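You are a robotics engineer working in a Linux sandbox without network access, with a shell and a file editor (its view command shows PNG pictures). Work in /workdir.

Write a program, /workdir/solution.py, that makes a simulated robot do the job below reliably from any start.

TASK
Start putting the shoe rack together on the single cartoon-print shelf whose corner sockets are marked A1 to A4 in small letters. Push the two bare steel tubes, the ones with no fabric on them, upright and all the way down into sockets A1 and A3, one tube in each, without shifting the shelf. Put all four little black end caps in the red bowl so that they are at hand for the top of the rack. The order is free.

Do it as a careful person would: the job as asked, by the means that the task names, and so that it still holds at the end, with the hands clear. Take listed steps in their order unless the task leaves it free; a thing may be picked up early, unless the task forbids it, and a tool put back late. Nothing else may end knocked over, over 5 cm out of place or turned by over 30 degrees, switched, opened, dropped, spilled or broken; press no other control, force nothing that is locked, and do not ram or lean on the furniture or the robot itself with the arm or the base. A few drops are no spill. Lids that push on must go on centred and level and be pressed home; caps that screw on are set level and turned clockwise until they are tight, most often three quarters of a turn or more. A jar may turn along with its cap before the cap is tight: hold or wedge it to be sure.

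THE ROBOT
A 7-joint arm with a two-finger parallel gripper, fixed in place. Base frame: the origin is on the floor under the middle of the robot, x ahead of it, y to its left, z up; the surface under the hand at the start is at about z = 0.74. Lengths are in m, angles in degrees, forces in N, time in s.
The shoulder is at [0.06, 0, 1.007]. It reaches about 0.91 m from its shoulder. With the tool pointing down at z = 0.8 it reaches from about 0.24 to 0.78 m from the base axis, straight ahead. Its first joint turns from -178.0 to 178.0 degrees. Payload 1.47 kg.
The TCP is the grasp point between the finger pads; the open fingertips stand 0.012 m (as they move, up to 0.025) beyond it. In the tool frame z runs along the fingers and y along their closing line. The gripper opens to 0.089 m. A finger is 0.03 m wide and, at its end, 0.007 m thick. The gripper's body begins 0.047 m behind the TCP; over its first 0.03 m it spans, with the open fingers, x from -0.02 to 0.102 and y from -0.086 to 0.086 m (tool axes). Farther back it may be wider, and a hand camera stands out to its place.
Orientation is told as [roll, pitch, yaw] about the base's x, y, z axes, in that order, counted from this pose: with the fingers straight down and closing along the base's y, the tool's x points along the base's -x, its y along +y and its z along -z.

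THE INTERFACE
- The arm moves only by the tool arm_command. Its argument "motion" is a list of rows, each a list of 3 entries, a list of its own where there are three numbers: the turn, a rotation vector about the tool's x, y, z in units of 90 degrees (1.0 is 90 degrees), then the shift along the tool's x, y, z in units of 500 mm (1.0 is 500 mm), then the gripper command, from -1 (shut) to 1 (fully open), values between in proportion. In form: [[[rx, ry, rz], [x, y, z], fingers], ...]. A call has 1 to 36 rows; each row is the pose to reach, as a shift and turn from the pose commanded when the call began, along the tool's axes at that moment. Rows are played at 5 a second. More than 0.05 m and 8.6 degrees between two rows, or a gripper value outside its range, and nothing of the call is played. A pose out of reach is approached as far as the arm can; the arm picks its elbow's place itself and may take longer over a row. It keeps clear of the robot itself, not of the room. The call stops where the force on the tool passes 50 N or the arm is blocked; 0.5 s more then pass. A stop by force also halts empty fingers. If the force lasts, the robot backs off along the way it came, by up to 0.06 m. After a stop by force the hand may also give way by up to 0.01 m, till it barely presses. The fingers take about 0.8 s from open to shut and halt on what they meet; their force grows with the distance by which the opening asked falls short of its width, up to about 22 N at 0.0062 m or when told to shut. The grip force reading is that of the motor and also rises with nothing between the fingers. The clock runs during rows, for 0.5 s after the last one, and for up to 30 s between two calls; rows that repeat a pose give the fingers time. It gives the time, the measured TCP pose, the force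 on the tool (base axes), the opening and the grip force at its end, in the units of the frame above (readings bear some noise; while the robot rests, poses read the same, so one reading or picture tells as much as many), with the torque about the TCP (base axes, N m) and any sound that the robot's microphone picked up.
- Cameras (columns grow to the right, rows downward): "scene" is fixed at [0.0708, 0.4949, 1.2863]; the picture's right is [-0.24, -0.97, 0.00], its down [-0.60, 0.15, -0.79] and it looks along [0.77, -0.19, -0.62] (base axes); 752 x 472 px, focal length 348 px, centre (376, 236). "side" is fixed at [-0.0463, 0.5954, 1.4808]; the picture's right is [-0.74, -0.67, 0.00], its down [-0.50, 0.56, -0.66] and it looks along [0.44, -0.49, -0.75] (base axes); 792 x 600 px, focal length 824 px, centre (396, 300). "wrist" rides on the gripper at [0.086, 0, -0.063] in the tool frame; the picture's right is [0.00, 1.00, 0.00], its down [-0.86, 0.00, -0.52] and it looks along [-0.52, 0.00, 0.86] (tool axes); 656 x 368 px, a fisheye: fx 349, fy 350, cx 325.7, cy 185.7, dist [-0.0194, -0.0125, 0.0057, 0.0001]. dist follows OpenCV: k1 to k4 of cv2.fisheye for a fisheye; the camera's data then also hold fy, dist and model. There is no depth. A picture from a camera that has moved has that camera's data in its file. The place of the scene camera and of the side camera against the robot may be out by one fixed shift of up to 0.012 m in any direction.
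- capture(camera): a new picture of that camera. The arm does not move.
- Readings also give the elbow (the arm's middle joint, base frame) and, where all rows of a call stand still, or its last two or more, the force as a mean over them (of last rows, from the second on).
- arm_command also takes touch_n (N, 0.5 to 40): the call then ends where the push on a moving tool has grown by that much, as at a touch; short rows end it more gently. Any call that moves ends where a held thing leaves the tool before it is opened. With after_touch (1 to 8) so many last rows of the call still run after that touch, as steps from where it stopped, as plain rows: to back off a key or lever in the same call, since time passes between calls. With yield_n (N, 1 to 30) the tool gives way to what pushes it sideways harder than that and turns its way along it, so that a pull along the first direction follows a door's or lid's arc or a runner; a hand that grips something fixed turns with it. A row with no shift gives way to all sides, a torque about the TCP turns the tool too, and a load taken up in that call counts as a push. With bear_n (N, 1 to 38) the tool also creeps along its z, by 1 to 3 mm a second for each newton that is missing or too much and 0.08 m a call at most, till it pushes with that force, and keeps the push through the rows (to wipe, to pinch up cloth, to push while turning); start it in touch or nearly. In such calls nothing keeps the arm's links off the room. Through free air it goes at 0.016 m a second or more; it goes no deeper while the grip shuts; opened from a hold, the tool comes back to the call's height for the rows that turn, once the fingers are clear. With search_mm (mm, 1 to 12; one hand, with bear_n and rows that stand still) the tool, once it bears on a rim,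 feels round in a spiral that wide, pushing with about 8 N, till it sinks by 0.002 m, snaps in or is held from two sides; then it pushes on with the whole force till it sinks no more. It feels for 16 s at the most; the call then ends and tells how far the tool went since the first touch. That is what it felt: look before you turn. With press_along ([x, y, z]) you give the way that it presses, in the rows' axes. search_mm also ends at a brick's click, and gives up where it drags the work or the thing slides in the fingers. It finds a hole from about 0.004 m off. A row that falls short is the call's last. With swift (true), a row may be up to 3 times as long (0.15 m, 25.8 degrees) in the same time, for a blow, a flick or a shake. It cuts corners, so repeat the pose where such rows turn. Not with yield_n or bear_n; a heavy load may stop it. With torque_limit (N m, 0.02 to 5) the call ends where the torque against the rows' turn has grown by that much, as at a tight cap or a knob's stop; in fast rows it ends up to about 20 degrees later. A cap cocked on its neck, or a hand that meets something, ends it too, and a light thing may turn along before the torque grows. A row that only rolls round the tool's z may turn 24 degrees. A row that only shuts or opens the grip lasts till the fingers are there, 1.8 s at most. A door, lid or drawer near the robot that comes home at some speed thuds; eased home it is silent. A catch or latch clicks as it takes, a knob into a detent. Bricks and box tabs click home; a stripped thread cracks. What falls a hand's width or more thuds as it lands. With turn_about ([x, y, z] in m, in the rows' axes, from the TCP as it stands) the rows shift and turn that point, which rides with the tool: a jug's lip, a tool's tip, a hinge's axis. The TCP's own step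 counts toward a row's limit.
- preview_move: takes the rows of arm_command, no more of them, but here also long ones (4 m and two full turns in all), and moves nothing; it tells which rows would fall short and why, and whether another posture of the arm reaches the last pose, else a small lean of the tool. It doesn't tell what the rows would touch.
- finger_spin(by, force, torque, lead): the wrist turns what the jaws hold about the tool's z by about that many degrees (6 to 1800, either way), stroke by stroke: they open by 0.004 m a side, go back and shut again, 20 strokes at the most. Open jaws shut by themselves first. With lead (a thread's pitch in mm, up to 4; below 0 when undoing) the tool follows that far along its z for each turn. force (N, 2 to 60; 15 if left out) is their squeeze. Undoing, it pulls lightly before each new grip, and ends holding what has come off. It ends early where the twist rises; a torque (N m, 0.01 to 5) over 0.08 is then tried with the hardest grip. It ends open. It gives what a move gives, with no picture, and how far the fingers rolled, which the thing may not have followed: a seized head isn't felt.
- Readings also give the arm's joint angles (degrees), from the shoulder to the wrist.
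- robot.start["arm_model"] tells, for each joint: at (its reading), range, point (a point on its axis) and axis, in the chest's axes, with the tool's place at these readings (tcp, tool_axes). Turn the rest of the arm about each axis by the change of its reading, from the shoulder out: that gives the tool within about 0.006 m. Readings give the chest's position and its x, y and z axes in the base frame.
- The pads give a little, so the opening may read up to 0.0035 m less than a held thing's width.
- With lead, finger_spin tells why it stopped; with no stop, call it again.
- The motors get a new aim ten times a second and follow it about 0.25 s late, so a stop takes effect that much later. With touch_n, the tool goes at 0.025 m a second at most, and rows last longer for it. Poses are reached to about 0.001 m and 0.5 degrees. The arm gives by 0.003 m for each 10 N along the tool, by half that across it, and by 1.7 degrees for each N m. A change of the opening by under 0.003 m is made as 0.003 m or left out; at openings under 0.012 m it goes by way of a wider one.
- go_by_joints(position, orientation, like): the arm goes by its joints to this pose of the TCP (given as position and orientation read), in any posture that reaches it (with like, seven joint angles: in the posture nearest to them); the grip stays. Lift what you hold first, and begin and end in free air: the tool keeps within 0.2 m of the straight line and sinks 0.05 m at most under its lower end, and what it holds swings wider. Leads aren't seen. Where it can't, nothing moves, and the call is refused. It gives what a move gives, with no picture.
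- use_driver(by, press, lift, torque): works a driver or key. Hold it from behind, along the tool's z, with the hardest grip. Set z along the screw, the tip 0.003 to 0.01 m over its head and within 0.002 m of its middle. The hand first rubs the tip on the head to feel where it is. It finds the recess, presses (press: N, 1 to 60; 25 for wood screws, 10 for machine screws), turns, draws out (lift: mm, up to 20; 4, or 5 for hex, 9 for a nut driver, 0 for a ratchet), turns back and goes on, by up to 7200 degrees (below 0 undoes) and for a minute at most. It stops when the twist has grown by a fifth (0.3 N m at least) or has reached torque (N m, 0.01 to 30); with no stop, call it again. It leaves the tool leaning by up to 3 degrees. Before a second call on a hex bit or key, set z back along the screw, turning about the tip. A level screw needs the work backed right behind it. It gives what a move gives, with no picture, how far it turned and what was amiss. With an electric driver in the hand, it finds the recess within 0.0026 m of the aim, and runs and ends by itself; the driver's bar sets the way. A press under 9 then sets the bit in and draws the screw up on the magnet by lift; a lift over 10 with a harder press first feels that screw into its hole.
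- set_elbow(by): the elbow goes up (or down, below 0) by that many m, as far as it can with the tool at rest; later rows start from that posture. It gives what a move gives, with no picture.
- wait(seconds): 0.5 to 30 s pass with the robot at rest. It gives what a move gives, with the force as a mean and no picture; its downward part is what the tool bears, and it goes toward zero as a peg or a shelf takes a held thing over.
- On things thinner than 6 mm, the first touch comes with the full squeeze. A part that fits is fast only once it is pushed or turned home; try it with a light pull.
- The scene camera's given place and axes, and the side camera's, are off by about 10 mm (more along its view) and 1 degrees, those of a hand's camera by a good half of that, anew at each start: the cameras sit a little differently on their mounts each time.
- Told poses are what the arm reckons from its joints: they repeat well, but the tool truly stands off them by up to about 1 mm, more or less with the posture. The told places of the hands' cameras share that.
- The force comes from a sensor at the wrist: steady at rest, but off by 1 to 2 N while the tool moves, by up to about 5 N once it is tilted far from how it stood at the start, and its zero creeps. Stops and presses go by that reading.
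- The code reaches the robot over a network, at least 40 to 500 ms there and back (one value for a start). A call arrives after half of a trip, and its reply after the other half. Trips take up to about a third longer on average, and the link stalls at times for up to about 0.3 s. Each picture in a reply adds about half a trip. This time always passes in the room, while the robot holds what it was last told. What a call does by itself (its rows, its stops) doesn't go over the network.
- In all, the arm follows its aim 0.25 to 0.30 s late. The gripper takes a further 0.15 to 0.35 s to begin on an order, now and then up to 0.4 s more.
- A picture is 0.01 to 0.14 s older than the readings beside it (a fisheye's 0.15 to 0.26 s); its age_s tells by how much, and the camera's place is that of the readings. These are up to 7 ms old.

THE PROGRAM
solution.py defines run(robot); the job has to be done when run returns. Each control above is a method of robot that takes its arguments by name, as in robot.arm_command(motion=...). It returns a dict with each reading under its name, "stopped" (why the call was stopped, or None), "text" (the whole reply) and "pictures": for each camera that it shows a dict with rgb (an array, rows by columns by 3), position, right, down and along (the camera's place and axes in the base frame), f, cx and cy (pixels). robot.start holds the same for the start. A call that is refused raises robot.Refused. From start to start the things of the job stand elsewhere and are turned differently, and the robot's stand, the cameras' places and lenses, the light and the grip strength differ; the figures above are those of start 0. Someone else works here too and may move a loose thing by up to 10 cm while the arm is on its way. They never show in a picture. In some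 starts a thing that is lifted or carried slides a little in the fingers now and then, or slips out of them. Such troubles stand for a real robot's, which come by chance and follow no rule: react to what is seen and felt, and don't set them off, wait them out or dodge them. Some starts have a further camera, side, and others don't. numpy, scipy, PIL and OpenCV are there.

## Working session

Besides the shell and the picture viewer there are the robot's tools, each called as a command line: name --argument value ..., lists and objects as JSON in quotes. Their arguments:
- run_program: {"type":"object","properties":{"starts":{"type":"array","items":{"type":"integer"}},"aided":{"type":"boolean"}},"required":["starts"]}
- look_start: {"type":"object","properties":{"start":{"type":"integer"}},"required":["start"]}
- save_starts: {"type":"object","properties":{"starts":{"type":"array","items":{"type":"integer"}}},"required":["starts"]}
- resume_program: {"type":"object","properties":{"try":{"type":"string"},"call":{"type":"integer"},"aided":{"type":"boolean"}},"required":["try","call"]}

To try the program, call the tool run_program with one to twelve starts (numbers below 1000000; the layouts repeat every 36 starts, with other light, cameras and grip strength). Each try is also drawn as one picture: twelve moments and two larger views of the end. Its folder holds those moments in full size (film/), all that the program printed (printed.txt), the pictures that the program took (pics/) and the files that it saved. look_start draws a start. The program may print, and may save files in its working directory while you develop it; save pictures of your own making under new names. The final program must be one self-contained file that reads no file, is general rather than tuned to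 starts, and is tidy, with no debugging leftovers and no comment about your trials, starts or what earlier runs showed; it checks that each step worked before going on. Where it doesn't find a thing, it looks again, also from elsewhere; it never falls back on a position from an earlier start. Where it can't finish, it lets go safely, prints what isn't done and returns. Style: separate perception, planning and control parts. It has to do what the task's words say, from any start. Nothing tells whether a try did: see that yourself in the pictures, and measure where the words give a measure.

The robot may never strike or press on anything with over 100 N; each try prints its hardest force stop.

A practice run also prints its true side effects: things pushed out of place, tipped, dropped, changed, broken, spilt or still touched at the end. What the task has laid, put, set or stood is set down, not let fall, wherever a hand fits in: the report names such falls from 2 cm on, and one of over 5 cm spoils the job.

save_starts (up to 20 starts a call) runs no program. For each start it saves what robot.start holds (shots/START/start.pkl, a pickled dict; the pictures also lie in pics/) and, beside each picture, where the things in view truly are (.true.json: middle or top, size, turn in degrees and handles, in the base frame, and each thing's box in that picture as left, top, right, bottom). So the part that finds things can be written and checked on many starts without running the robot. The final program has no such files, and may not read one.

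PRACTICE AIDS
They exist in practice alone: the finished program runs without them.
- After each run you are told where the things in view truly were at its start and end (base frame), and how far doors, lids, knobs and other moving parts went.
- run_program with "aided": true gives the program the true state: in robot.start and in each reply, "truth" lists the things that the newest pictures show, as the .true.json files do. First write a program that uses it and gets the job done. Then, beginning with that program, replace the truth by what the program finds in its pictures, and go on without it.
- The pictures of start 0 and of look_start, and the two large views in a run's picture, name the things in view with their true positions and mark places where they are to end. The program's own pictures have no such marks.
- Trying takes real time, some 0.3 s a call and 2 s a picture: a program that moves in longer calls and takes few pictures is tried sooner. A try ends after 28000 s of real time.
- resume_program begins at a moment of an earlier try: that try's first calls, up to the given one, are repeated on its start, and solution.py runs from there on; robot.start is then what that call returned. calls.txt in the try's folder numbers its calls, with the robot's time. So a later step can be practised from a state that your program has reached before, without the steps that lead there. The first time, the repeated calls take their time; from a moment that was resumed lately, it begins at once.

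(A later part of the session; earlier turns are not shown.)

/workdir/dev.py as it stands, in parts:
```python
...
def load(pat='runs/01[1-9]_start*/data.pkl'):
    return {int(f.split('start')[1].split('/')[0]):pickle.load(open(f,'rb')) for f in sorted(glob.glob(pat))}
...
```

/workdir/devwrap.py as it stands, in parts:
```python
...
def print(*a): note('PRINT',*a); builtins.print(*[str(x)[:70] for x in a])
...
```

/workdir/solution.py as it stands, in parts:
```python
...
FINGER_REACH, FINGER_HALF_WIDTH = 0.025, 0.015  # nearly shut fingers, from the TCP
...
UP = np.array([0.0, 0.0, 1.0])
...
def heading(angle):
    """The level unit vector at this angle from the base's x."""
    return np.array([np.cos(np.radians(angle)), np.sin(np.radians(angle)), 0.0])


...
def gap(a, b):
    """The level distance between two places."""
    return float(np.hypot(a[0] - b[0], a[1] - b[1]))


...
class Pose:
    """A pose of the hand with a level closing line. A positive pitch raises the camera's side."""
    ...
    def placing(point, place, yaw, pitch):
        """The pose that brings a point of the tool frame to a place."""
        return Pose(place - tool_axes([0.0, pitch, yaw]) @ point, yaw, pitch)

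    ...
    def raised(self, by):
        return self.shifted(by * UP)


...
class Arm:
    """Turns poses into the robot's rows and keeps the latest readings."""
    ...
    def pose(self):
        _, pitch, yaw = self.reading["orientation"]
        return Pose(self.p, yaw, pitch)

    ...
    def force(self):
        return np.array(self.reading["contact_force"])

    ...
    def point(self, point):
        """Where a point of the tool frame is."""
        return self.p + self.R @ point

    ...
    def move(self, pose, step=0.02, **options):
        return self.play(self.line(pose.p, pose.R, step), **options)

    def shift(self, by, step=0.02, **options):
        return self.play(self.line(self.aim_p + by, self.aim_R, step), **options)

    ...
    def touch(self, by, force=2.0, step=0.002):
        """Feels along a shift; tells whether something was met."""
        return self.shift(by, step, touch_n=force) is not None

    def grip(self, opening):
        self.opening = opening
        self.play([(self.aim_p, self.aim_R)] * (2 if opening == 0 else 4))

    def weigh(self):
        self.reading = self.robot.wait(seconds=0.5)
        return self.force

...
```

```bash
cd /workdir; cat src/d_control.py src/b3_close.py; cat devwrap.py; cat scen_only.py scen_trace.py scen_lean.py; cat press_summ.py summ.sh t_leanstat.py
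```

```text
# ------------------------------------------------------------------------------------------------
# Control
# ------------------------------------------------------------------------------------------------

class Arm:
    """Turns poses into the robot's rows and keeps the latest readings."""

    MAX_ROWS = 36

    def __init__(self, robot):
        self.robot = robot
        self.reading = robot.start
        self.aim_p, self.aim_R = self.p, self.R
        self.opening = self.width

    @property
    def p(self):
        return np.array(self.reading["position"])

    @property
    def R(self):
        return tool_axes(self.reading["orientation"])

    @property
    def pose(self):
        _, pitch, yaw = self.reading["orientation"]
        return Pose(self.p, yaw, pitch)

    @property
    def width(self):
        return self.reading["gripper_width"]

    @property
    def force(self):
        return np.array(self.reading["contact_force"])

    @property
    def angles(self):
        return np.radians(self.reading["joint angles"])

    def point(self, point):
        """Where a point of the tool frame is."""
        return self.p + self.R @ point

    def rows(self, frames):
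        fingers = float(np.clip(2 * self.opening / FULL_OPENING - 1, -1, 1))
        return [[(Rotation.from_matrix(self.aim_R.T @ R).as_rotvec(degrees=True) / 90).tolist(),
                 (self.aim_R.T @ (p - self.aim_p) / 0.5).tolist(), fingers] for p, R in frames]

    def play(self, frames, **options):
        """Goes through (position, axes) frames; gives the reason of a stop, or None."""
        for k in range(0, len(frames), self.MAX_ROWS):
            part = frames[k:k + self.MAX_ROWS]
            self.reading = self.robot.arm_command(motion=self.rows(part), **options)
            if self.reading["stopped"]:
                self.aim_p, self.aim_R = self.p, self.R
                return self.reading["stopped"]
            self.aim_p, self.aim_R = part[-1]
        return None

    def line(self, p, R, step):
        turn = Rotation.from_matrix(R @ self.aim_R.T).as_rotvec()
        n = int(max(1, np.ceil(np.linalg.norm(p - self.aim_p) / step),
                    np.ceil(np.degrees(np.linalg.norm(turn)) / 5)))
        return [(self.aim_p + (p - self.aim_p) * s, Rotation.from_rotvec(turn * s).as_matrix() @ self.aim_R)
                for s in np.arange(1, n + 1) / n]

    def move(self, pose, step=0.02, **options):
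        return self.play(self.line(pose.p, pose.R, step), **options)

    def shift(self, by, step=0.02, **options):
        return self.play(self.line(self.aim_p + by, self.aim_R, step), **options)

    def miss(self, pose):
        """How far the hand is from a pose: the distance and the angle."""
        return (float(np.linalg.norm(self.p - pose.p)),
                float(np.degrees(Rotation.from_matrix(self.R @ pose.R.T).magnitude())))

    def hop(self, p, R, angles):
        """Goes to a pose by the joints, into the posture nearest to the given one."""
        orientation = Rotation.from_matrix(R @ TOOL_DOWN).as_euler("xyz", degrees=True)
        try:
            self.reading = self.robot.go_by_joints(position=p.tolist(), orientation=orientation.tolist(),
                                                   like=np.degrees(angles).tolist())
        except self.robot.Refused:
            return self.play(self.line(p, R, 0.02))
        self.aim_p, self.aim_R = (self.p, self.R) if self.reading["stopped"] else (p, R)
        return self.reading["stopped"]

    def settle(self, point, place, within=0.0004, tries=6):
        """Nudges the hand till a point of the tool frame stands level over a place."""
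        for _ in range(tries):
            error = at_height(place - self.point(point), 0.0)
            if np.linalg.norm(error) < within:
                return
            self.shift(0.8 * error)

    def touch(self, by, force=2.0, step=0.002):
        """Feels along a shift; tells whether something was met."""
        return self.shift(by, step, touch_n=force) is not None

    def grip(self, opening):
        self.opening = opening
        self.play([(self.aim_p, self.aim_R)] * (2 if opening == 0 else 4))

    def weigh(self):
        self.reading = self.robot.wait(seconds=0.5)
        return self.force

    def picture(self):
        """A picture of the hand's camera, taken once the arm has come to rest."""
        self.weigh()
        return self.robot.capture(camera="wrist")["pictures"]["wrist"]


def locate_cap(view, cap):
    """The cap that shows at about the place of a given one, or None."""
    seen = [found for found in find_caps(Chart([view], cap.p, (0.06, 0.06), 0.001))
            if found.score > 0.35 and gap(found.p, cap.p) < 0.025]
    return min(seen, key=lambda found: gap(found.p, cap.p), default=None)


def locate_tube(view, tube, yaw):
    """The tube that shows at about the place of a given one, or None.

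    Steel shows as a band of lengthwise streaks; the end is sought from which it runs along the yaw.
    """
    near = tube.p - heading(yaw) * TUBE_LENGTH / 2
    chart = Chart([view], near, (0.14, 0.045), 0.0007, yaw)
    length, width, box = 0.11, 2 * TUBE_RADIUS, chart.box

    def judge(streaks, seen):
        long, short = (np.abs(box(streaks, side, 0.0)) for side in (0.04, 0.008))
        edges = [box(long, length, 0.003, length / 2, k * TUBE_RADIUS) for k in (-1, 1)]
        inside, beyond = (box(short, 0.016, width, k * 0.008) for k in (1, -1))
        end = np.minimum((inside - beyond) / (box(short, 0.03, width, 0.02) + 0.1), 1.0)
        band = (box(long, length, width, length / 2) + np.min(edges, 0)) / 2
        return band * (0.3 + end) * ramp(box(seen, 0.03, width), 0.8, 1.0)

    light = cv2.GaussianBlur(np.log(chart.draw(View.brightness) + 0.1), (0, 0), 0.5)
    seen = cv2.erode(chart.seen, np.ones((7, 7)))
    bend = cv2.Sobel(light, -1, 0, 2) * seen
    score, yaws = chart.best_turn([bend / (np.abs(bend) + 0.06), seen], np.arange(-10, 10.1, 0.5), judge)
    for best, end, cell in chart.peaks(score * (np.linalg.norm(chart.places - near, axis=2) < 0.025), 0.19, 0.05):
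        return Tube(end + heading(yaws[cell]) * (TUBE_LENGTH / 2 + 0.001), yaws[cell], best)
    return None


def locate_bowl(view, near):
    """The middle of the bowl's rim if it shows within a hand's breadth or so of a place, or None."""
    found = find_bowl(Chart([view], near, (0.2, 0.2), 0.0015))
    return found[0][1] if found and found[0][0] > 0.25 else None


def caps_in_bowl(view, bowl):
    """The places of the black spots on the bowl's floor, from its middle."""
    level = bowl - (BOWL_HEIGHT - BOWL_FLOOR - CAP_HEIGHT / 2) * UP
    chart = Chart([view], level, (0.055, 0.055), 0.0007)
    red, green = (chart.draw(lambda view: view.colours()[..., k]) for k in (0, 1))
    dark = chart.seen * ramp(green / (red + 0.01), 0.4, 0.58) * (1 - ramp(green, 0.5, 0.7))
    score = chart.ring(dark, 0.0, 0.0045) + 0.3 * chart.ring(dark, 0.0045, 0.009)
    score *= np.linalg.norm(chart.places - level, axis=2) < BOWL_FLOOR_RADIUS + 0.002
    places = []
    while score.max() > 0.9:
        places.append(chart.places[np.unravel_index(score.argmax(), score.shape)])
        score *= np.linalg.norm(chart.places - places[-1], axis=2) > 0.013
    return [place - bowl for place in places]


def locate_socket(view, near, reach):
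    """The best thin bright ring with a darker inside within reach of a place, as (score, middle)."""
    chart = Chart([view], near, (reach + 0.01, reach + 0.01), 0.0003)
    light = np.log(chart.draw(View.brightness) + 0.1)
    inside, rim, outside = (chart.around(light, BORE_RADIUS + d, 32) for d in (-0.0008, 0.0008, 0.0025))
    votes = 0.65 * np.tanh((rim - inside) / 0.15) + 0.35 * np.tanh((rim - outside) / 0.15)
    score = (votes * chart.around(chart.seen, BORE_RADIUS, 32)).mean(0)
    score *= np.linalg.norm(chart.places - near, axis=2) < reach
    cell = np.unravel_index(score.argmax(), score.shape)
    return float(score[cell]), chart.places[cell]


def lettering(text, step, blur):
    """A picture of a mark at its true size, dark on light."""
    paper = np.full((round(0.009 / step), round(0.014 / step)), 255, np.uint8)
    for letter in text:
        points = np.reshape(STROKES[letter], (-1, 2)) * [0.001, -0.001] / step + np.array(paper.shape[::-1]) / 2
        cv2.polylines(paper, [np.round(16 * points).astype(np.int32)], False, 0, round(0.001 / step), cv2.LINE_AA, 4)
    return cv2.GaussianBlur(paper / np.float32(255), (0, 0), blur / step)


def read_mark(view, socket):
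    """The mark on the side bar next to a socket, either way up, or "" if none is legible."""
    step = 0.00025
    middle = socket.p + MARK_OFFSET * heading(socket.inward)
    patch = Chart([view], middle, (0.011, 0.008), step, socket.inward).draw(View.brightness)
    blur = 0.9 * np.linalg.norm(middle - view.eye) / view.lens[0, 0]
    scores = {mark: max(cv2.matchTemplate(side, lettering(mark, step, blur), cv2.TM_CCOEFF_NORMED).max()
                        for side in (patch, patch[::-1, ::-1])) for mark in ("A1", "A2", "A3", "A4")}
    mark = max(scores, key=scores.get)
    return mark if scores[mark] > 0.8 else ""


def sight_tip(views, tip):
    """The ray (origin and direction, tool frame) to the middle of a held tube's end, and its score.

    The end's outline stands still in the views while all that lies behind it moves.
    """
    view = views[-1]
    direction, side = unit(tip - TUBE_GRIP), np.array([0.0, 1.0, 0.0])
    front = np.cross(side, direction)
    angles = np.radians(np.linspace(-70, 70, 21))[:, None]
    arc = tip + TUBE_RADIUS * (np.cos(angles) * front + np.sin(angles) * side)
    flanks = [tip + k * TUBE_RADIUS * side - np.linspace(0.001, 0.02, 20)[:, None] * direction for k in (-1, 1)]
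    shifts = np.dstack(np.meshgrid(np.arange(-12, 12.1, 0.5), np.arange(-40, 40.1, 0.25))).reshape(-1, 2)
    evidence = np.zeros((len(views), len(shifts)))
    for row, other in zip(evidence, views):
        colours = np.log(other.colours(0.7) + 0.15)
        for line, weight in zip([arc, *flanks], (0.6, 0.2, 0.2)):
            pixels = view.project(view.from_tool(line))
            normals = unit(np.gradient(pixels, axis=0))[:, ::-1] * [1, -1]
            near, far = (cv2.remap(colours, (shifts[:, None] + pixels + k * normals).astype(np.float32), None,
                                   cv2.INTER_LINEAR) for k in (-1, 1))
            change = np.linalg.norm(near - far, axis=2)
            row += weight * (change / (change + 0.15)).mean(1)
    score = (evidence.mean(0) + evidence.min(0)) / 2
    pixel = view.project(view.from_tool(tip)) + shifts[score.argmax()]
    return view.calibration.place, view.rays(pixel) @ view.hand_R, float(score.max())


def point_at_level(origin, ray, view, z):
    """The point of a ray of the tool frame that was at the level z when a view was taken."""
    return origin + ray * (z - view.from_tool(origin)[2]) / (view.hand_R @ ray)[2]


# ---- development wrapper ----
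import pickle,builtins,traceback,time as _time
np.set_printoptions(precision=1,suppress=True,linewidth=220)
LOG=open('log.txt','w'); DATA=[]; JOB=None
def _f(a):
    if isinstance(a,np.ndarray): return str(a*1e3 if np.abs(a).max()<1.5 else a)
    if isinstance(a,(float,np.floating)): return f'{a:.4f}'
    if isinstance(a,dict): return ' '.join(f'{k}:{v:.2f}' for k,v in a.items())
    return str(a)
def note(*a): builtins.print(f"[{JOB.arm.reading['time_s']:.0f} v{len(DATA)-1}]",*map(_f,a),file=LOG,flush=True)
def print(*a): note('PRINT',*a); builtins.print(*[str(x)[:70] for x in a])
def _picture(self):
    self.weigh(); r=self.robot.capture(camera='wrist')
    import inspect; tag=inspect.stack()[2].function
    if tag=='look_down_at': tag=inspect.stack()[3].function
    DATA.append(dict(tag=tag,pic=r['pictures']['wrist'],truth=r.get('truth'),reading={k:v for k,v in self.reading.items() if k not in('pictures','truth','text','arm_model')},extra={},sweep=JOB.surveys))
    return r['pictures']['wrist']
Arm.picture=_picture
def _spy(name,show):
    f=globals()[name]
    def g(*a,**k):
        r=f(*a,**k)
        if DATA: DATA[-1]['extra'].setdefault(name,[]).append([[x for x in a if isinstance(x,(np.ndarray,float,int))],r if isinstance(r,(np.ndarray,tuple,str)) else None])
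        note(name,*show(r,*a)); return r
    globals()[name]=g
def _tt(name,p):
    T=[t for t in DATA[-1]['truth'] or [] if name in t['name']]
    if not T or p is None: return ''
    t=min(T,key=lambda t:gap(t.get('centre',t.get('top')),p)); return np.array(p)[:2]-t.get('centre',t.get('top'))[:2]
_spy('locate_cap',lambda r,v,c:(None,) if r is None else (r.p-c.p,'err',_tt('end cap',r.p)))
_spy('locate_tube',lambda r,v,t,y:(None,) if r is None else (r.score,r.p-t.p,wrap(r.yaw-y),'err',_tt('short steel',r.p)))
_spy('locate_bowl',lambda r,v,n:(None,) if r is None else (r-n,'err',_tt('bowl',r)))
_spy('caps_in_bowl',lambda r,v,b:(len(r),np.array([p[:2] for p in r]).ravel() if r else ''))
_spy('locate_socket',lambda r,v,n,*a:(r[0],r[1]-n,'err',_tt('socket',r[1])))
_spy('read_mark',lambda r,*a:(r,))
_spy('camera_place',lambda r,*a:(r,))
_spy('sight_tip',lambda r,V,t,*a:(r[2],V[-1].project(V[-1].from_tool(r[0]+.15*r[1])),V[-1].project(V[-1].from_tool(t))))
def _truetip(v):
    T=[t for t in DATA[-1]['truth'] or [] if 'short' in t['name']]
    if not T: return ''
    t=min(T,key=lambda t:gap(t['centre'],v.hand_p)); c=(np.array(t['centre'])-v.hand_p)@v.hand_R; return f"true c {c*1e3} tilt {t['tilt']} foot {t['foot_top_z'][0]}"
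_spy('point_at_level',lambda r,o,d,v,z:(r,upright_pitch(r),'c',r-.0825*unit(r-TUBE_GRIP),_truetip(v)))
_touch=Arm.touch
def _t(self,by,force=2.0,step=.002):
    z=self.p[2]; r=_touch(self,by,force,step); note('touch',round(force,1),r,'from',z,'to',self.p[2],'F',self.force.tolist(),'w',self.width); return r
Arm.touch=_t
_lk=Job.likeliest
def _l(self,found):
    r=_lk(self,found)
    note('likeliest',[(round(float(t.score),2),(t.p[:2]*1e3).round().astype(int).tolist()) for t in r[:6]]); return r
Job.likeliest=_l
class _Robot:
    def __init__(s,r): s._r=r; s.start=r.start; s.Refused=r.Refused; s.last={}; s.n=0; s.see(r.start,'start')
    def see(s,reply,call):
        T=reply.get('truth') or []
        if 'position' in reply: s.rd=reply
        reply=s.rd
        for t in T:
            if not any(k in t['name'] for k in ('end cap','short','bowl','-marked')): continue
            k=t.get('id',t['name']); p=np.array(t.get('centre',t.get('top'))); key=t['name']
            old=s.last.setdefault(key,[]); d=[np.linalg.norm(p-o) for o in old]
            held=np.linalg.norm(p-np.array(reply['position']))<.06 and reply['gripper_width']<.022
            if (not d or min(d)>.002) and not held:
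                if JOB and not (len(old)<{'end':4,'sho':2}.get(key[:3],1)): note('MOVED',key[:9],p,f'call {s.n}',call,np.array(reply['position']))
                old.append(p)
    def __getattr__(s,name):
        f=getattr(s._r,name)
        def g(**k):
            r=f(**k); s.n+=1; s.see(r,name)
            if r.get('stopped') and 'touch_n' not in k: note('STOP',f'call {s.n}',name,r['stopped'][:60],np.array(r['position']),r['contact_force'],r['gripper_width'],r.get('sound',r.get('sounds','')))
            return r
        return g
def run(robot):
    global JOB
    robot=_Robot(robot)
    JOB=Job(robot); t0=_time.process_time()
    try: JOB.work()
    except Exception: note(traceback.format_exc()); builtins.print('CRASH')
    note('cpu',_time.process_time()-t0)
    pickle.dump(dict(data=DATA,start={k:v for k,v in robot.start.items() if k!='pictures'}),open('data.pkl','wb'))
_pd=Job.push_down
def _p(self,tip,socket):
    r=_pd(self,tip,socket); note('PUSH',r,'depth',f'{self.depth(tip,socket)*1e3:.1f}','pitch',self.arm.pose.pitch); return r
Job.push_down=_p
_pp=Planner.press_pose
def _q(self,top):
    r=_pp(self,top); note('HOME',r.p[2],r.pitch); return r
Planner.press_pose=_q

Job.MAX_TROUBLES=3
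Job.likely_caps=lambda self:[] 
Job.peek_round_bowl=lambda self:[]
_step=Job.step
def _s(self):
    if len(self.filled())==2 and all(s.home for s in self.world.sockets.values()): return True
    if not self.world.tubes: raise Trouble('no tubes')
    return _step(self)
Job.step=_s
_tg=Planner.tube_grasps
def _g(self,tube):
    f=_tg(self,tube); note('GRASPS',len(f),[(round(float(c),1),round(float(g.yaw)),o) for c,g,o in f[:3]],np.degrees(self.kin.postures([f[0][1]])[0][0]).round().tolist() if f else ''); return f
Planner.tube_grasps=_g

_see=_Robot.see
def _see2(s,reply,call):
    _see(s,reply,call)
    if JOB is None: return
    import inspect
    fn=[f.function for f in inspect.stack()]
    if not any(f in fn for f in('stand_tube','press_home')): return
    T={t['name']:t for t in reply.get('truth') or []}
    ch=[f for f in fn if f in('stand_tube','press_home','push_down','measure_tip','touch','settle','grip','move','shift','travel','look')][::-1]
    out=[]
    for t in reply.get('truth') or []:
        if 'A-marked' in t['name'] or 'socket' in t['name']:
            out.append((t['name'][-2:] if 'socket' in t['name'] else 'sh')+str((np.array(t.get('centre',t.get('top')))*1e3).round(1).tolist()))
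    rd=s.rd
    note('TR',s.n,'>'.join(ch),np.array(rd['position']),'F',rd['contact_force'],'w',rd['gripper_width'],*out)
_Robot.see=_see2

_tg=Planner.tube_grasps
def _g(self,tube):
    want=AHEADS[len([s for s in self.world.sockets.values() if s.filled])]
    found=_tg(self,tube)
    def ahead(g): return (g.p+g.R@np.array([-FINGER_HALF_WIDTH,0,FINGER_REACH])-tube.p)@heading(g.yaw)+TUBE_LENGTH/2
    found=sorted(found,key=lambda f:(abs(ahead(f[1])-want)>.004,f[0])); note('AHEAD',ahead(found[0][1])); return found
Planner.tube_grasps=_g
AHEADS=(.09,.07)
_up=upright_pitch
def upright_pitch(tip): return _up(tip)+(4.5,-4.5)[len(JOB.filled())]
Job.likely_caps=lambda self:[] 
Job.peek_round_bowl=lambda self:[]
_step=Job.step
Job.step=lambda self: True if len(self.filled())==2 and all(s.home for s in self.world.sockets.values()) else _step(self)
import sys,glob,re
for r in sorted(glob.glob(f'runs/{sys.argv[1]}_start*')):
    out=[];home=None
    for l in open(r+'/log.txt'):
        w=l.split()
        if 'PUSH' in l: out.append(f'| d{w[5]}'); home=None
        if 'HOME' in l: home=float(w[3]); out.append(f'p{w[4]}:')
        elif 'PRINT L' in l or 'PRINT N' in l: out.append(l.split('PRINT')[1].strip())
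        elif ' touch ' in l and home:
            z=float(w[8])
            if z>.9: out.append(f'{float(w[3]):.0f}N {(z-home)*1e3:+.1f}')
    print(r[5:],*out)
#!/bin/bash
# short digest of a batch: troubles, unplanned moves, depths
for r in /workdir/runs/$1_start*; do echo "== $(basename $r) $(grep -h cpu $r/log.txt | tail -1)"; grep -E "STOP|PRINT (L|N|S)|Error|Traceback|probe True|MOVED (plastic|[B-D]-m)" $r/log.txt | cut -c1-${2:-150} | head -${3:-12}; grep -E "top (before|after)" $r/log.txt | awk '{printf "%s ",$5}'; echo; done
import glob,re,pickle,numpy as np,sys
num=lambda s:[float(x) for x in re.findall(r'-?\d+\.?\d*',s)]
rows=[]
for r in sorted(glob.glob('runs/0[2-5]*_start*/log.txt')):
    L=open(r).read().split('\n')
    if not any('PUSH' in l for l in L) and int(r[5:8])<28: continue
    try: D=pickle.load(open(r.replace('log.txt','data.pkl'),'rb'))['data']
    except Exception: continue
    first=None
    for i,l in enumerate(L):
        if 'sight_tip' in l: px=num(l.split('sight_tip')[1])
        if 'point_at_level' in l and 'true c' in l:
            v=int(re.search(r'v(\d+)\]',l).group(1)); a=num(l.split('point_at_level')[1])
            prev=[x for x in L[max(0,i-6):i] if 'locate_socket' in x]; nxt=[x for x in L[i:i+4] if 'locate_socket' in x]
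            if not prev or not nxt: continue
            s1=num(prev[-1].split('locate_socket')[1]); s2=num(nxt[0].split('locate_socket')[1])
            o=D[v]['reading']['orientation']; h=np.array([np.cos(np.radians(o[2])),np.sin(np.radians(o[2]))])
            bias=(np.array(s1[1:3])+s2[1:3])@h
            tip=np.array(a[:3]); Lg=np.hypot(tip[0]+13,tip[2]-23)
            push=[x for x in L[i:i+40] if 'PUSH' in x]
            rows.append((r[5:-8],o[1],a[3],Lg,bias,np.array(s2[4:6])@h if len(s2)>5 else np.nan,a[10],(a[7]-a[9])*.707,px[2]-px[4],num(push[0].split('PUSH')[1]) if push else []))
for x in rows:
    if len(sys.argv)>1 or abs(x[2]+45)>2 or abs(x[6]-90.5)>1: print(f'{x[0]:15s} hand {x[1]:.1f} est {x[2]:.1f} L {x[3]:.0f} bias {x[4]:+.1f} trueerr {x[5]:+.1f} corr {x[2]-np.degrees(x[4]/x[3]):.1f} tilt {x[6]:.0f} clat {x[7]:.1f} dpx {x[8]:+.0f}',x[9])
A=np.array([x[1:9] for x in rows if abs(x[6]-90.5)<1 and abs(x[1]+45)<1.5])
print(len(rows),len(A),'est',A[:,1].mean(),A[:,1].std())
for k in (.5,1): c=A[:,1]-k*np.degrees(A[:,3]/A[:,2]); print('corr',k,c.mean(),c.std())
c=A[:,1]-np.degrees(A[:,4]/A[:,2]); print('true corr',np.nanmean(c),np.nanstd(c)); print('L',np.histogram(A[:,2],[60,75,85,95,105,125])[0])
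```

```bash
cd /workdir; ls runs | tail -30; grep -E "touch|PUSH|HOME|MOVED|point_at|PRINT|locate_socket" runs/051_start1016/log.txt | cut -c1-200 | tail -50
```

```text
044_start1011
045_start1002
045_start1003
045_start1010
046_start1012
046_start1013
046_start1014
046_start1015
046_start1016
046_start1017
046_start1018
046_start1019
046_start1020
046_start1021
046_start1022
046_start1023
048_start1012
049_start1009
049_start1012
049_start1014
049_start1021
050_start1016
051_start1009
051_start1012
051_start1013
051_start1014
051_start1015
051_start1016
051_start1019
051_start1022
[55 v9] locate_socket 0.9072 [-0.9  2.7  0. ] err [-0.   0.7]
[60 v10] locate_socket 0.9214 [6.  2.7 0. ] err [-0.4  0.4]
[118 v15] touch 2.0000 True from 0.7810 to 0.7688 F [-0.2, -0.3, 0.9] w 0.0320
[131 v16] locate_socket 0.7532 [ 2.1 -0.9  0. ] err [ 2.1 -0.2]
[146 v19] touch 2.0000 True from 0.8884 to 0.8739 F [0.3, -0.2, -0.2] w 0.0100
[147 v20] point_at_level [49.3  0.7 87. ] -44.1939 c [-8.2  0.1 27.9] true c [-6.8 -1.5 27. ] tilt 91 foot 0.778
[151 v21] locate_socket 0.8597 [0.9 0.  0. ] err [ 3.  -0.2]
[155 v21] touch 2.0000 False from 0.8780 to 0.8696 F [0.2, 0.0, -0.8] w 0.0100
[157 v21] touch 12.0000 False from 0.8696 to 0.8606 F [0.4, -0.4, 3.8] w 0.0100
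[159 v21] touch 8.2000 True from 0.8606 to 0.8565 F [-0.2, -0.1, 0.0] w 0.0100
[159 v21] PUSH True depth 18.1 pitch -44.6000
[160 v21] MOVED short ste [621.  83. 843.] call 106 arm_command [601.6  95.8 856.6]
[166 v21] HOME 0.9500 0
[174 v21] touch 2.0000 True from 0.9643 to 0.9512 F [0.3, -0.4, 0.9] w 0.0000
[178 v21] touch 18.0000 True from 0.9512 to 0.9506 F [-0.8, -0.4, 1.9] w 0.0000
[181 v21] touch 2.0000 True from 0.9576 to 0.9506 F [-0.4, -0.3, 0.5] w 0.0000
[200 v23] touch 2.0000 True from 0.7818 to 0.7695 F [-0.1, 0.0, 1.0] w 0.0320
[212 v24] locate_socket 0.7161 [4.2 0.  0. ] err [3.8 2.4]
[225 v27] touch 2.0000 True from 0.8686 to 0.8559 F [-0.1, -0.3, 0.6] w 0.0100
[226 v28] point_at_level [34.1  0.  77.2] -40.9781 c [-20.   -0.   14.9] true c [-19.9  -1.5  15. ] tilt 91 foot 0.778
[230 v29] locate_socket 0.7889 [-0.3  0.3  0. ] err [3.5 2.7]
[236 v29] touch 2.0000 False from 0.8611 to 0.8536 F [0.1, -0.5, 0.3] w 0.0100
[238 v29] touch 12.0000 False from 0.8536 to 0.8464 F [-0.7, -0.8, 6.2] w 0.0100
[240 v29] touch 5.8000 True from 0.8464 to 0.8447 F [-0.5, -0.5, 0.2] w 0.0100
[241 v29] MOVED short ste [620.  85. 842.] call 162 arm_command [565.2 506.3 842.8]
[243 v29] touch 12.0000 True from 0.8440 to 0.8428 F [-0.5, -0.5, -0.4] w 0.0100
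[244 v29] MOVED A-marked  [715. 307. 759.] call 164 arm_command [564.7 508.3 840.6]
[246 v29] touch 12.0000 True from 0.8420 to 0.8406 F [-0.6, -0.8, 0.4] w 0.0100
[246 v29] MOVED short ste [621.  90. 842.] call 165 arm_command [579.6 510.9 844.9]
[246 v29] MOVED A-marked  [723. 307. 759.] call 165 arm_command [579.6 510.9 844.9]
[251 v29] touch 12.0000 True from 0.8449 to 0.8442 F [-0.8, -0.3, 1.1] w 0.0100
[251 v29] MOVED A-marked  [725. 308. 759.] call 167 arm_command [584.2 513.  845.5]
[252 v29] MOVED short ste [621.  92. 842.] call 168 arm_command [585.7 513.4 844.5]
[255 v29] touch 12.0000 True from 0.8455 to 0.8445 F [-0.6, -0.4, 1.2] w 0.0100
[255 v29] PUSH True depth 16.3 pitch -35.0000
[256 v29] MOVED short ste [606. 516. 847.] call 170 arm_command [584.3 512.7 844.1]
[261 v29] HOME 0.9523 -20
[268 v29] touch 2.0000 True from 0.9666 to 0.9551 F [-0.5, -0.5, 1.1] w 0.0000
[268 v29] MOVED short ste [608. 517. 845.] call 177 arm_command [607.  517.7 952.8]
[274 v29] touch 18.0000 True from 0.9551 to 0.9528 F [-1.4, -0.8, 2.4] w 0.0000
[277 v29] touch 2.0000 True from 0.9598 to 0.9533 F [-0.9, -0.5, 1.1] w 0.0000
[277 v29] MOVED short ste [606. 516. 845.] call 180 arm_command [605.2 515.3 991.8]
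[278 v29] PRINT Done: the tubes stand in A1 and A3 and the caps are in the bowl.
```

```bash
cd /workdir; cat src/b1_view.py | sed -n 1,120p; python3 press_summ.py 051
```

```text
# ------------------------------------------------------------------------------------------------
# Perception
# ------------------------------------------------------------------------------------------------

@dataclass
class Calibration:
    """What the program finds out about the hand's camera."""
    place: np.ndarray = field(default_factory=CAMERA.copy)  # in the tool frame
    table_colour: np.ndarray = field(default_factory=lambda: np.full(3, 180.0))


class View:
    """A picture of the hand's fisheye camera, with the hand's pose and opening at the time."""

    def __init__(self, picture, hand_p, hand_R, opening, calibration):
        self.raw = picture["rgb"]
        self.hand_p, self.hand_R, self.opening = hand_p, hand_R, opening
        self.calibration = calibration
        self.axes = np.column_stack([picture["right"], picture["down"], picture["along"]])
        self.lens = np.array([[picture["f"], 0, picture["cx"]], [0, picture["fy"], picture["cy"]], [0, 0, 1]])
        self.dist = np.array(picture["dist"], float)

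    @property
    def eye(self):
        return self.from_tool(self.calibration.place)

    def from_tool(self, points):
        return self.hand_p + points @ self.hand_R.T

    def project(self, places):
        local = (places - self.eye) @ self.axes
        radius = np.hypot(local[..., 0], local[..., 1]) + 1e-12
        angle = np.arctan2(radius, local[..., 2])
        bent = angle * (1 + angle ** 2 * np.polyval(self.dist[::-1], angle ** 2))
        return local[..., :2] * (bent / radius)[..., None] * np.diag(self.lens)[:2] + self.lens[:2, 2]

    def rays(self, pixels):
        pixels = np.asarray(pixels, float)
        flat = cv2.fisheye.undistortPoints(pixels.reshape(-1, 1, 2), self.lens, self.dist)[:, 0]
        rays = unit(np.column_stack([flat, np.ones(len(flat))]) @ self.axes.T)
        return rays.reshape(*pixels.shape[:-1], 3)

    def free(self):
        """A mask of the pixels that the fingers don't hide."""
        mask = np.ones(self.raw.shape[:2], np.uint8)
        reach = finger_reach(self.opening) + 0.001
        for side in (-1, 1):
            corners = [(x, side * (self.opening / 2 + y), z) for x in (-0.017, 0.015)
                       for y, z in ((-0.001, reach), (0.01, reach), (-0.001, -0.03), (0.025, -0.03))]
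            hull = cv2.convexHull(self.project(self.from_tool(np.array(corners))).astype(np.int32))
            cv2.fillConvexPoly(mask, hull, 0)
        return mask

    def colours(self, blur=0.8):
        """The picture with the table's colour made white."""
        return cv2.GaussianBlur((self.raw / self.calibration.table_colour).astype(np.float32), (0, 0), blur)

    def brightness(self):
        return self.colours(0.5).mean(2)

    def tint(self):
        colours = self.colours()
        return ramp(np.ptp(colours, axis=2) / (colours.max(2) + 0.05), 0.11, 0.2)

    def redness(self):
        red, green, blue = cv2.split(self.colours())
        return ramp((red - np.maximum(green, blue)) / (red + 0.05), 0.25, 0.45)

    def blueness(self):
        red, _, blue = cv2.split(self.colours())
        return ramp((blue - red) / (blue + 0.2), 0.08, 0.2)

    def slopes(self):
        """The change of brightness from pixel to pixel, as a share of the brightness about."""
        grey = self.colours(0.7).mean(2)
        level = cv2.GaussianBlur(grey, (0, 0), 6) + 0.15
        return np.dstack([cv2.Sobel(grey, -1, 1 - k, k) / (8 * level) for k in (0, 1)])

    def roughness(self):
        """1 at fine detail, 0 on plain surfaces and soft shadows."""
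        slope = cv2.GaussianBlur(np.linalg.norm(self.slopes(), axis=2), (0, 0), 0.8)
        grain = np.percentile(slope, 25)
        return ramp(slope, 2 * grain + 0.005, 2 * grain + 0.03)

    def ground(self):
        """1 where the colour is the table's, lit or shaded."""
        return (1 - self.tint()) * ramp(self.brightness(), 0.3, 0.45)

    def bareness(self):
        return self.ground() * (1 - self.roughness())


class Chart:
    """Views redrawn to scale on a level plane; columns run along the yaw, rows to its right.

    What the fingers or the given blocks hide in one view is taken from the others.
    """

    def __init__(self, views, middle, half, step, yaw=0.0, blocks=()):
        self.views, self.middle, self.step, self.yaw = views, middle, step, yaw
        self.basis = step * np.array([heading(yaw), heading(yaw - 90)])
        self.centre = np.round(np.array(half) / step)
        self.places = self.place(np.dstack(np.meshgrid(*(np.arange(2 * n + 1) for n in self.centre))))
        self.pixels = [view.project(self.places).astype(np.float32) for view in views]
        weights = np.zeros((len(views), *self.places.shape[:2]))
        for weight, view, pixels in zip(weights, views, self.pixels):
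            distance = np.linalg.norm(self.places - view.eye, axis=2)
            shown = (cv2.remap(view.free(), pixels, None, cv2.INTER_NEAREST) > 0) & (distance < SIGHT_RANGE)
            for block in blocks:
                shown[shown] = block.sight_gap(self.places[shown], view.eye) > 0.002
            weight[shown] = distance[shown] ** -14
        self.seen = weights.any(0).astype(np.float32)
        self.weights = (weights / (weights.sum(0) + 1e-12)).astype(np.float32)

    def place(self, cell):
        return self.middle + (np.asarray(cell) - self.centre) @ self.basis

    def draw(self, feature):
051_start1009 | d18.3 p-10: 2N -1.8 18N -1.8 2N -2.2 | d18.3 p-10: 2N -1.6 18N -1.7 2N -2.1
051_start1012 | d18.2 p0: 2N -1.2 18N -1.1 2N -1.1 | d17.7 p-20: 2N -1.9 18N -2.6 2N -2.9
051_start1013 | d17.7 p0: 2N +0.1 18N -0.3 2N -0.2 | d17.1 p-10: 2N +0.4 18N -0.5 2N -0.9
051_start1014 | d17.8 p0: 2N +0.0 18N -0.8 2N -0.8 | d17.8 p-20: 2N -1.1 18N -1.7 2N -2.4
051_start1015 | d17.9 p-20: 2N -1.8 18N -1.8 2N -2.6 | d18.0 p0: 2N -0.7 18N -1.2 2N -1.2
051_start1016 | d18.1 p0: 2N +1.2 18N +0.6 2N +0.6 | d16.3 p-20: 2N +2.8 18N +0.5 2N +1.0
051_start1019 | d17.8 p-20: 2N -1.2 18N -1.8 2N -1.7 | d18.1 p0: 2N +0.1 18N -0.8 2N -0.4
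051_start1022 | d17.3 p-20: 2N -0.6 18N -1.8 2N -2.1 | d18.0 p0: 2N -0.7 18N -0.5 2N -0.7
```

```bash
cd /workdir; python3 - <<'E'
import pickle
D=pickle.load(open('runs/051_start1016/data.pkl','rb'))['data']
for t in D[-1]['truth']: print({k:v for k,v in t.items() if k!='box'})
print(D[-1]['reading'])
E
grep -n "" runs/051_start1016/calls.txt | sed -n 150,170p | cut -c1-200
```

```text
{'name': 'short steel tube', 'centre': [0.621, 0.083, 0.842], 'size': [0.165, 0.01, 0.01], 'yaw': 6.0, 'tilt': 90, 'foot_top_z': [0.76, 0.925]}
{'name': 'socket marked A1', 'top': [0.621, 0.083, 0.76], 'size': [0.012, 0.012], 'yaw': 5.0}
{'name': 'short steel tube', 'centre': [0.57, 0.482, 0.872], 'size': [0.165, 0.01, 0.01], 'yaw': -173.0, 'tilt': 86, 'foot_top_z': [0.79, 0.955]}
{'name': 'socket marked A3', 'top': [0.583, 0.504, 0.76], 'size': [0.012, 0.012], 'yaw': 5.0}
{'name': 'end cap', 'centre': [0.407, 0.391, 0.748], 'size': [0.016, 0.016, 0.017], 'yaw': 147.0, 'tilt': 0, 'foot_top_z': [0.74, 0.757]}
{'name': 'plastic bowl', 'centre': [0.454, -0.048, 0.764], 'size': [0.136, 0.133, 0.048], 'yaw': 168.0, 'tilt': 0, 'foot_top_z': [0.74, 0.788]}
{'name': 'end cap', 'centre': [0.323, 0.279, 0.748], 'size': [0.016, 0.016, 0.017], 'yaw': -66.0, 'tilt': 0, 'foot_top_z': [0.74, 0.757]}
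{'name': 'end cap', 'centre': [0.415, 0.485, 0.748], 'size': [0.016, 0.016, 0.017], 'yaw': 176.0, 'tilt': 0, 'foot_top_z': [0.74, 0.757]}
{'name': 'end cap', 'centre': [0.356, 0.462, 0.748], 'size': [0.016, 0.016, 0.017], 'yaw': -102.0, 'tilt': 0, 'foot_top_z': [0.74, 0.757]}
{'name': 'A-marked shoe rack shelf', 'centre': [0.715, 0.304, 0.759], 'size': [0.244, 0.44, 0.038], 'yaw': 5.0, 'tilt': 0, 'foot_top_z': [0.74, 0.778]}
{'name': 'side panel tube', 'centre': [0.562, 0.727, 0.745], 'size': [0.165, 0.01, 0.011], 'yaw': -85.0, 'tilt': 31, 'foot_top_z': [0.738, 0.752]}
{'name': 'side panel tube', 'centre': [0.581, 0.753, 0.746], 'size': [0.165, 0.01, 0.011], 'yaw': -89.0, 'tilt': 33, 'foot_top_z': [0.738, 0.753]}
{'name': 'side panel tube', 'centre': [0.622, 0.747, 0.747], 'size': [0.165, 0.01, 0.011], 'yaw': -96.0, 'tilt': 33, 'foot_top_z': [0.739, 0.754]}
{'name': 'side panel tube', 'centre': [0.647, 0.746, 0.747], 'size': [0.165, 0.01, 0.011], 'yaw': -108.0, 'tilt': 33, 'foot_top_z': [0.74, 0.754]}
{'name': 'side panel', 'centre': [0.675, 0.737, 0.741], 'corners': [[0.785, 0.685, 0.745], [0.775, 0.807, 0.745], [0.564, 0.788, 0.741], [0.575, 0.667, 0.741]], 'top_z': 0.745, 'own_corners': [[0.564, 0.788, 0.741], [0.575, 0.667, 0.741], [0.785, 0.685, 0.745], [0.775, 0.807, 0.745]], 'lies_open': 1.0}
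{'name': 'side panel tube', 'centre': [0.606, 0.774, 0.746], 'size': [0.165, 0.01, 0.011], 'yaw': -96.0, 'tilt': 33, 'foot_top_z': [0.738, 0.754]}
{'stopped': None, 'time_s': 230.3, 'position': [0.5455, 0.4788, 0.8703], 'orientation': [0.2, -40.8, 9.8], 'contact_force': [-0.2, -0.2, -0.1], 'mean force': [-0.22, -0.16, 0.0], 'ft_torque': [0.01, -0.01, 0.01], 'gripper_width': 0.01, 'grip_force': 20.7, 'joint angles': [50.3, 31.9, -2.9, 100.3, -59.8, 26.1, -91.4], 'elbow': [0.1893, 0.1522, 1.2278], 'chest position': [-0.0, 0.0, 1.0069], 'chest axes': [[1.0, 0.0, 0.0], [0.0, 1.0, 0.0], [0.0, 0.0, 1.0]]}
150:150 226.1 s wait
151:151 226.2 s capture
152:152 227.4 s arm_command
153:153 229.2 s arm_command
154:154 230.3 s wait
155:155 230.3 s capture
156:156 232.6 s arm_command
157:157 233.4 s arm_command
158:158 235.8 s arm_command
159:159 237.8 s arm_command
160:160 239.6 s arm_command
161:161 240.7 s arm_command
162:162 242.9 s arm_command
163:163 244.1 s arm_command
164:164 246.5 s arm_command
165:165 248.7 s arm_command
166:166 251.1 s arm_command
167:167 252.3 s arm_command
168:168 254.7 s arm_command
169:169 255.5 s arm_command
170:170 257.3 s arm_command
```

```bash
cd /workdir; cat > scen_jam.py <<'E'

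LOG=open('log.txt','w')
def out(*a): print(*a,file=LOG,flush=True)
def show(arm,tag):
    r=arm.reading; T=r.get('truth') or []
    if not T: T=arm.robot.capture(camera='wrist').get('truth') or []
    tb=[t for t in T if 'short' in t['name']]; tb=min(tb,key=lambda t:gap(t['centre'],arm.p)) if tb else None
    sk=[t for t in T if 'marked A3' in t['name']]; sh=[t for t in T if 'A-marked' in t['name']]
    f=lambda v:' '.join(f'{x*1e3:.1f}' for x in v)
    out(f"{tag:10s} p {f(arm.p)} pitch {arm.pose.pitch:.1f} d {1e3*(SOCK[2]-arm.point(TIP)[2]):.1f} F {r['contact_force']} T {r['ft_torque']} stop {bool(r['stopped'])}",
        *(['| tube',f(tb['centre']),tb['tilt'],tb['yaw']] if tb else []),*(['| A3',f(sk[0]['top'])] if sk else []),*(['| sh',f(sh[0]['centre']),sh[0]['tilt']] if sh else []))
TIP=np.array([.0341,0,.0772]); SOCK=np.array([.5865,.5067,.778])
def run(robot):
    arm=Arm(robot); arm.opening=0
    show(arm,'start'); experiment(arm)
E
cat > x1.py <<'E'
def experiment(arm):
    for k in range(9):
        arm.shift(-.002*UP); arm.weigh(); show(arm,f'down{k}')
    for k in range(4):
        if arm.force[2]>22: break
        arm.shift(-.002*UP); arm.weigh(); show(arm,f'more{k}')
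    arm.move(arm.pose); show(arm,'relax')
    arm.grip(.02); show(arm,'open')
    arm.grip(0); show(arm,'shut')
    for k in range(6):
        if arm.force[2]>22: break
        arm.shift(-.002*UP); arm.weigh(); show(arm,f'again{k}')
E
cat src/*.py scen_jam.py x1.py > solution.py
```

```text
(no output)
```

resume_program --try "051_start1016" --call 158 --aided true

```text
start 1016: the program ran to its end; ended at 275 s after 41 calls; force stops 0; side effects: spare tube is still touched; picture: runs/052_start1016/film.png
truly, at the start (base frame, m): short steel tube middle [0.482, 0.312, 0.745], turned -160.0 degrees; socket marked A1 top [0.62, 0.084, 0.76], turned 5.0 degrees; short steel tube middle [0.327, 0.217, 0.745], turned 8.0 degrees; socket marked A3 top [0.583, 0.506, 0.76], turned 5.0 degrees; end cap middle [0.407, 0.391, 0.748], turned 147.0 degrees; plastic bowl middle [0.454, -0.048, 0.764], turned 168.0 degrees; end cap middle [0.323, 0.279, 0.748], turned -66.0 degrees; end cap middle [0.415, 0.485, 0.748], turned 176.0 degrees; end cap middle [0.356, 0.462, 0.748], turned -102.0 degrees
truly, at the end (base frame, m): short steel tube middle [0.621, 0.084, 0.842], turned 78.0 degrees; socket marked A1 top [0.621, 0.084, 0.76], turned 5.0 degrees; short steel tube middle [0.59, 0.508, 0.846], turned -160.0 degrees; socket marked A3 top [0.584, 0.506, 0.76], turned 5.0 degrees; end cap middle [0.407, 0.391, 0.748], turned 147.0 degrees; plastic bowl middle [0.454, -0.048, 0.764], turned 168.0 degrees; end cap middle [0.323, 0.279, 0.748], turned -66.0 degrees; end cap middle [0.415, 0.485, 0.748], turned 176.0 degrees; end cap middle [0.356, 0.462, 0.748], turned -102.0 degrees; side panel tube middle [0.562, 0.727, 0.745],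 turned -85.0 degrees; A-marked shoe rack shelf middle [0.716, 0.305, 0.759], turned 5.0 degrees; side panel tube middle [0.581, 0.753, 0.746], turned -89.0 degrees; side panel tube middle [0.622, 0.747, 0.747], turned -96.0 degrees; side panel tube middle [0.647, 0.746, 0.747], turned -108.0 degrees; side panel middle [0.675, 0.737, 0.741], its own corners [[0.564, 0.788, 0.741], [0.575, 0.667, 0.741], [0.785, 0.685, 0.745], [0.775, 0.807, 0.745]], 100% lying open; side panel tube middle [0.606, 0.774, 0.746], turned -96.0 degrees
```

```bash
cd /workdir; cat runs/052_start1016/log.txt
```

```text
start      p 562.4 502.5 853.5 pitch -40.9 d 5.2 F [0.1, -0.5, 0.3] T [0.0, -0.06, 0.02] stop False | tube 587.0 505.0 856.0 86 -173.0 | A3 583.0 504.0 760.0 | sh 715.0 304.0 759.0 0
down0      p 562.5 502.6 851.7 pitch -40.8 d 7.0 F [-0.5, -0.5, -0.3] T [0.03, -0.05, 0.02] stop False | tube 587.0 505.0 854.0 86 -169.0 | A3 582.0 504.0 760.0 | sh 715.0 304.0 759.0 0
down1      p 562.6 502.7 850.7 pitch -41.1 d 7.9 F [0.4, 0.0, 2.5] T [0.03, -0.12, 0.01] stop False | tube 587.0 506.0 853.0 86 -168.0 | A3 582.0 504.0 760.0 | sh 715.0 304.0 759.0 0
down2      p 562.6 502.7 849.2 pitch -41.0 d 9.4 F [-0.3, -0.5, 3.3] T [0.0, -0.13, 0.0] stop False | tube 587.0 506.0 852.0 86 -167.0 | A3 582.0 504.0 760.0 | sh 715.0 304.0 759.0 0
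down3      p 562.9 503.0 847.4 pitch -41.1 d 11.2 F [-0.2, -0.5, 3.9] T [0.02, -0.13, 0.0] stop False | tube 588.0 506.0 850.0 86 -165.0 | A3 582.0 504.0 760.0 | sh 715.0 304.0 759.0 0
down4      p 562.5 502.8 846.1 pitch -41.3 d 12.4 F [0.1, -0.6, 4.7] T [0.0, -0.18, 0.0] stop False | tube 587.0 506.0 849.0 86 -165.0 | A3 582.0 505.0 760.0 | sh 715.0 304.0 759.0 0
down5      p 562.7 503.1 845.6 pitch -41.3 d 12.9 F [0.1, 0.0, 5.5] T [0.04, -0.19, 0.01] stop False | tube 587.0 506.0 848.0 86 -164.0 | A3 582.0 505.0 760.0 | sh 715.0 304.0 759.0 0
down6      p 562.6 503.2 845.2 pitch -41.4 d 13.3 F [-0.5, -1.2, 7.1] T [0.02, -0.21, 0.02] stop False | tube 587.0 506.0 848.0 86 -159.0 | A3 582.0 505.0 760.0 | sh 715.0 304.0 759.0 0
down7      p 563.2 503.6 844.7 pitch -41.6 d 13.7 F [-0.5, -1.0, 8.5] T [0.05, -0.24, 0.03] stop False | tube 588.0 507.0 847.0 85 -160.0 | A3 582.0 505.0 760.0 | sh 715.0 304.0 759.0 0
down8      p 563.6 503.9 844.3 pitch -41.8 d 14.0 F [-0.1, -1.2, 10.3] T [0.04, -0.32, 0.02] stop False | tube 589.0 507.0 847.0 85 -159.0 | A3 582.0 505.0 760.0 | sh 715.0 304.0 759.0 0
more0      p 563.7 504.2 843.7 pitch -41.9 d 14.5 F [-0.4, -1.3, 12.1] T [0.02, -0.34, 0.01] stop False | tube 589.0 508.0 847.0 84 -156.0 | A3 582.0 505.0 760.0 | sh 715.0 304.0 759.0 0
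more1      p 564.0 504.1 843.4 pitch -42.0 d 14.8 F [-0.3, -1.0, 13.1] T [0.02, -0.35, 0.0] stop False | tube 589.0 507.0 847.0 84 -158.0 | A3 582.0 505.0 760.0 | sh 715.0 304.0 759.0 0
more2      p 564.2 504.4 841.6 pitch -42.1 d 16.5 F [0.0, -1.2, 12.9] T [0.01, -0.35, 0.0] stop False | tube 590.0 508.0 846.0 84 -157.0 | A3 582.0 505.0 760.0 | sh 715.0 304.0 759.0 0
more3      p 564.2 504.0 840.4 pitch -42.2 d 17.7 F [-0.2, -1.4, 13.9] T [0.03, -0.36, 0.01] stop False | tube 589.0 508.0 846.0 84 -158.0 | A3 582.0 505.0 760.0 | sh 715.0 304.0 759.0 0
relax      p 563.5 504.4 840.4 pitch -42.2 d 17.7 F [0.0, 0.1, 0.1] T [0.0, -0.02, -0.01] stop False | tube 589.0 507.0 846.0 85 -158.0 | A3 582.0 505.0 760.0 | sh 715.0 304.0 759.0 0
open       p 563.7 504.4 840.5 pitch -42.2 d 17.6 F [-0.1, -0.2, -0.2] T [0.01, -0.04, 0.01] stop False | tube 587.0 507.0 847.0 87 -157.0 | A3 583.0 505.0 760.0 | sh 715.0 304.0 759.0 0
shut       p 563.6 504.4 840.5 pitch -42.2 d 17.6 F [-0.4, -0.2, -0.2] T [0.01, -0.07, 0.01] stop False | tube 587.0 507.0 847.0 87 -154.0 | A3 583.0 505.0 760.0 | sh 715.0 304.0 759.0 0
again0     p 563.9 504.6 840.4 pitch -42.4 d 17.6 F [-0.5, -0.5, 2.4] T [-0.01, -0.1, 0.01] stop False | tube 587.0 507.0 847.0 87 -155.0 | A3 583.0 505.0 760.0 | sh 716.0 305.0 759.0 0
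again1     p 564.2 504.5 840.2 pitch -42.5 d 17.8 F [-1.3, -1.3, 5.0] T [-0.05, -0.1, -0.01] stop False | tube 588.0 507.0 847.0 87 -155.0 | A3 584.0 506.0 760.0 | sh 716.0 305.0 759.0 0
again2     p 565.0 504.6 840.1 pitch -42.6 d 17.8 F [-1.6, -1.0, 6.7] T [-0.02, -0.13, 0.0] stop False | tube 588.0 507.0 846.0 86 -161.0 | A3 584.0 506.0 760.0 | sh 716.0 305.0 759.0 0
again3     p 565.3 504.8 839.9 pitch -42.8 d 17.9 F [-1.4, -1.2, 8.1] T [0.0, -0.15, 0.01] stop False | tube 589.0 507.0 846.0 86 -160.0 | A3 584.0 506.0 760.0 | sh 716.0 305.0 759.0 0
again4     p 565.7 504.9 839.5 pitch -43.0 d 18.2 F [-1.5, -1.4, 10.0] T [-0.02, -0.21, 0.0] stop False | tube 590.0 508.0 846.0 85 -162.0 | A3 584.0 506.0 760.0 | sh 716.0 305.0 759.0 0
again5     p 565.9 505.1 839.2 pitch -43.2 d 18.4 F [-1.2, -1.7, 11.9] T [-0.01, -0.26, 0.0] stop False | tube 590.0 508.0 846.0 85 -160.0 | A3 584.0 506.0 760.0 | sh 716.0 305.0 759.0 0
```

```bash
cd /workdir; grep -E "HOME|PUSH|PRINT|MOVED" runs/051_start1014/log.txt | cut -c1-160; tail -3 runs/051_start1014/calls.txt
cat > x2.py <<'E'
def experiment(arm):
    T=arm.reading['truth']; tb=min([t for t in T if 'short' in t['name']],key=lambda t:gap(t['centre'],arm.p))
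    top=np.array(tb['centre']); top[2]=.9246; out(tb); yaw=arm.pose.yaw; out('yaw',yaw,arm.pose.pitch,arm.width)
    for pitch in (-20,-10):
        for d in (-.018,-.015,-.012,-.009,-.006,-.004,-.002,0,.002):
            home=Pose.placing(np.array([FINGER_HALF_WIDTH,0,FINGER_REACH]),top+d*heading(yaw),yaw,pitch)
            arm.move(home.raised(.012),.01); a=arm.touch(-.02*UP)
            e=arm.point(np.array([FINGER_HALF_WIDTH,0,FINGER_REACH]))-top
            out(pitch,d,a,'edge along %.1f up %.1f'%(1e3*e@heading(yaw),1e3*e[2]),'pitch',arm.pose.pitch,arm.force)
            arm.move(arm.pose.raised(.01),.005)
E
cat src/*.py scen_jam.py x2.py > solution.py
```

```text
[207 v21] PUSH True depth 17.8 pitch -42.2000
[208 v21] MOVED short ste [620.  83. 843.] call 108 arm_command [601.2  95.  859.9]
[215 v21] HOME 0.9500 0
[230 v21] MOVED short ste [622.  83. 842.] call 117 arm_command [625.3  83.2 949.2]
[315 v29] PUSH True depth 17.8 pitch -44.0000
[316 v29] MOVED short ste [583. 505. 843.] call 163 arm_command [559.  505.1 858.4]
[323 v29] HOME 0.9523 -20
[350 v29] PRINT Done: the tubes stand in A1 and A3 and the caps are in the bowl.
173 345.1 s arm_command
174 347.5 s arm_command
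175 349.5 s arm_command
```

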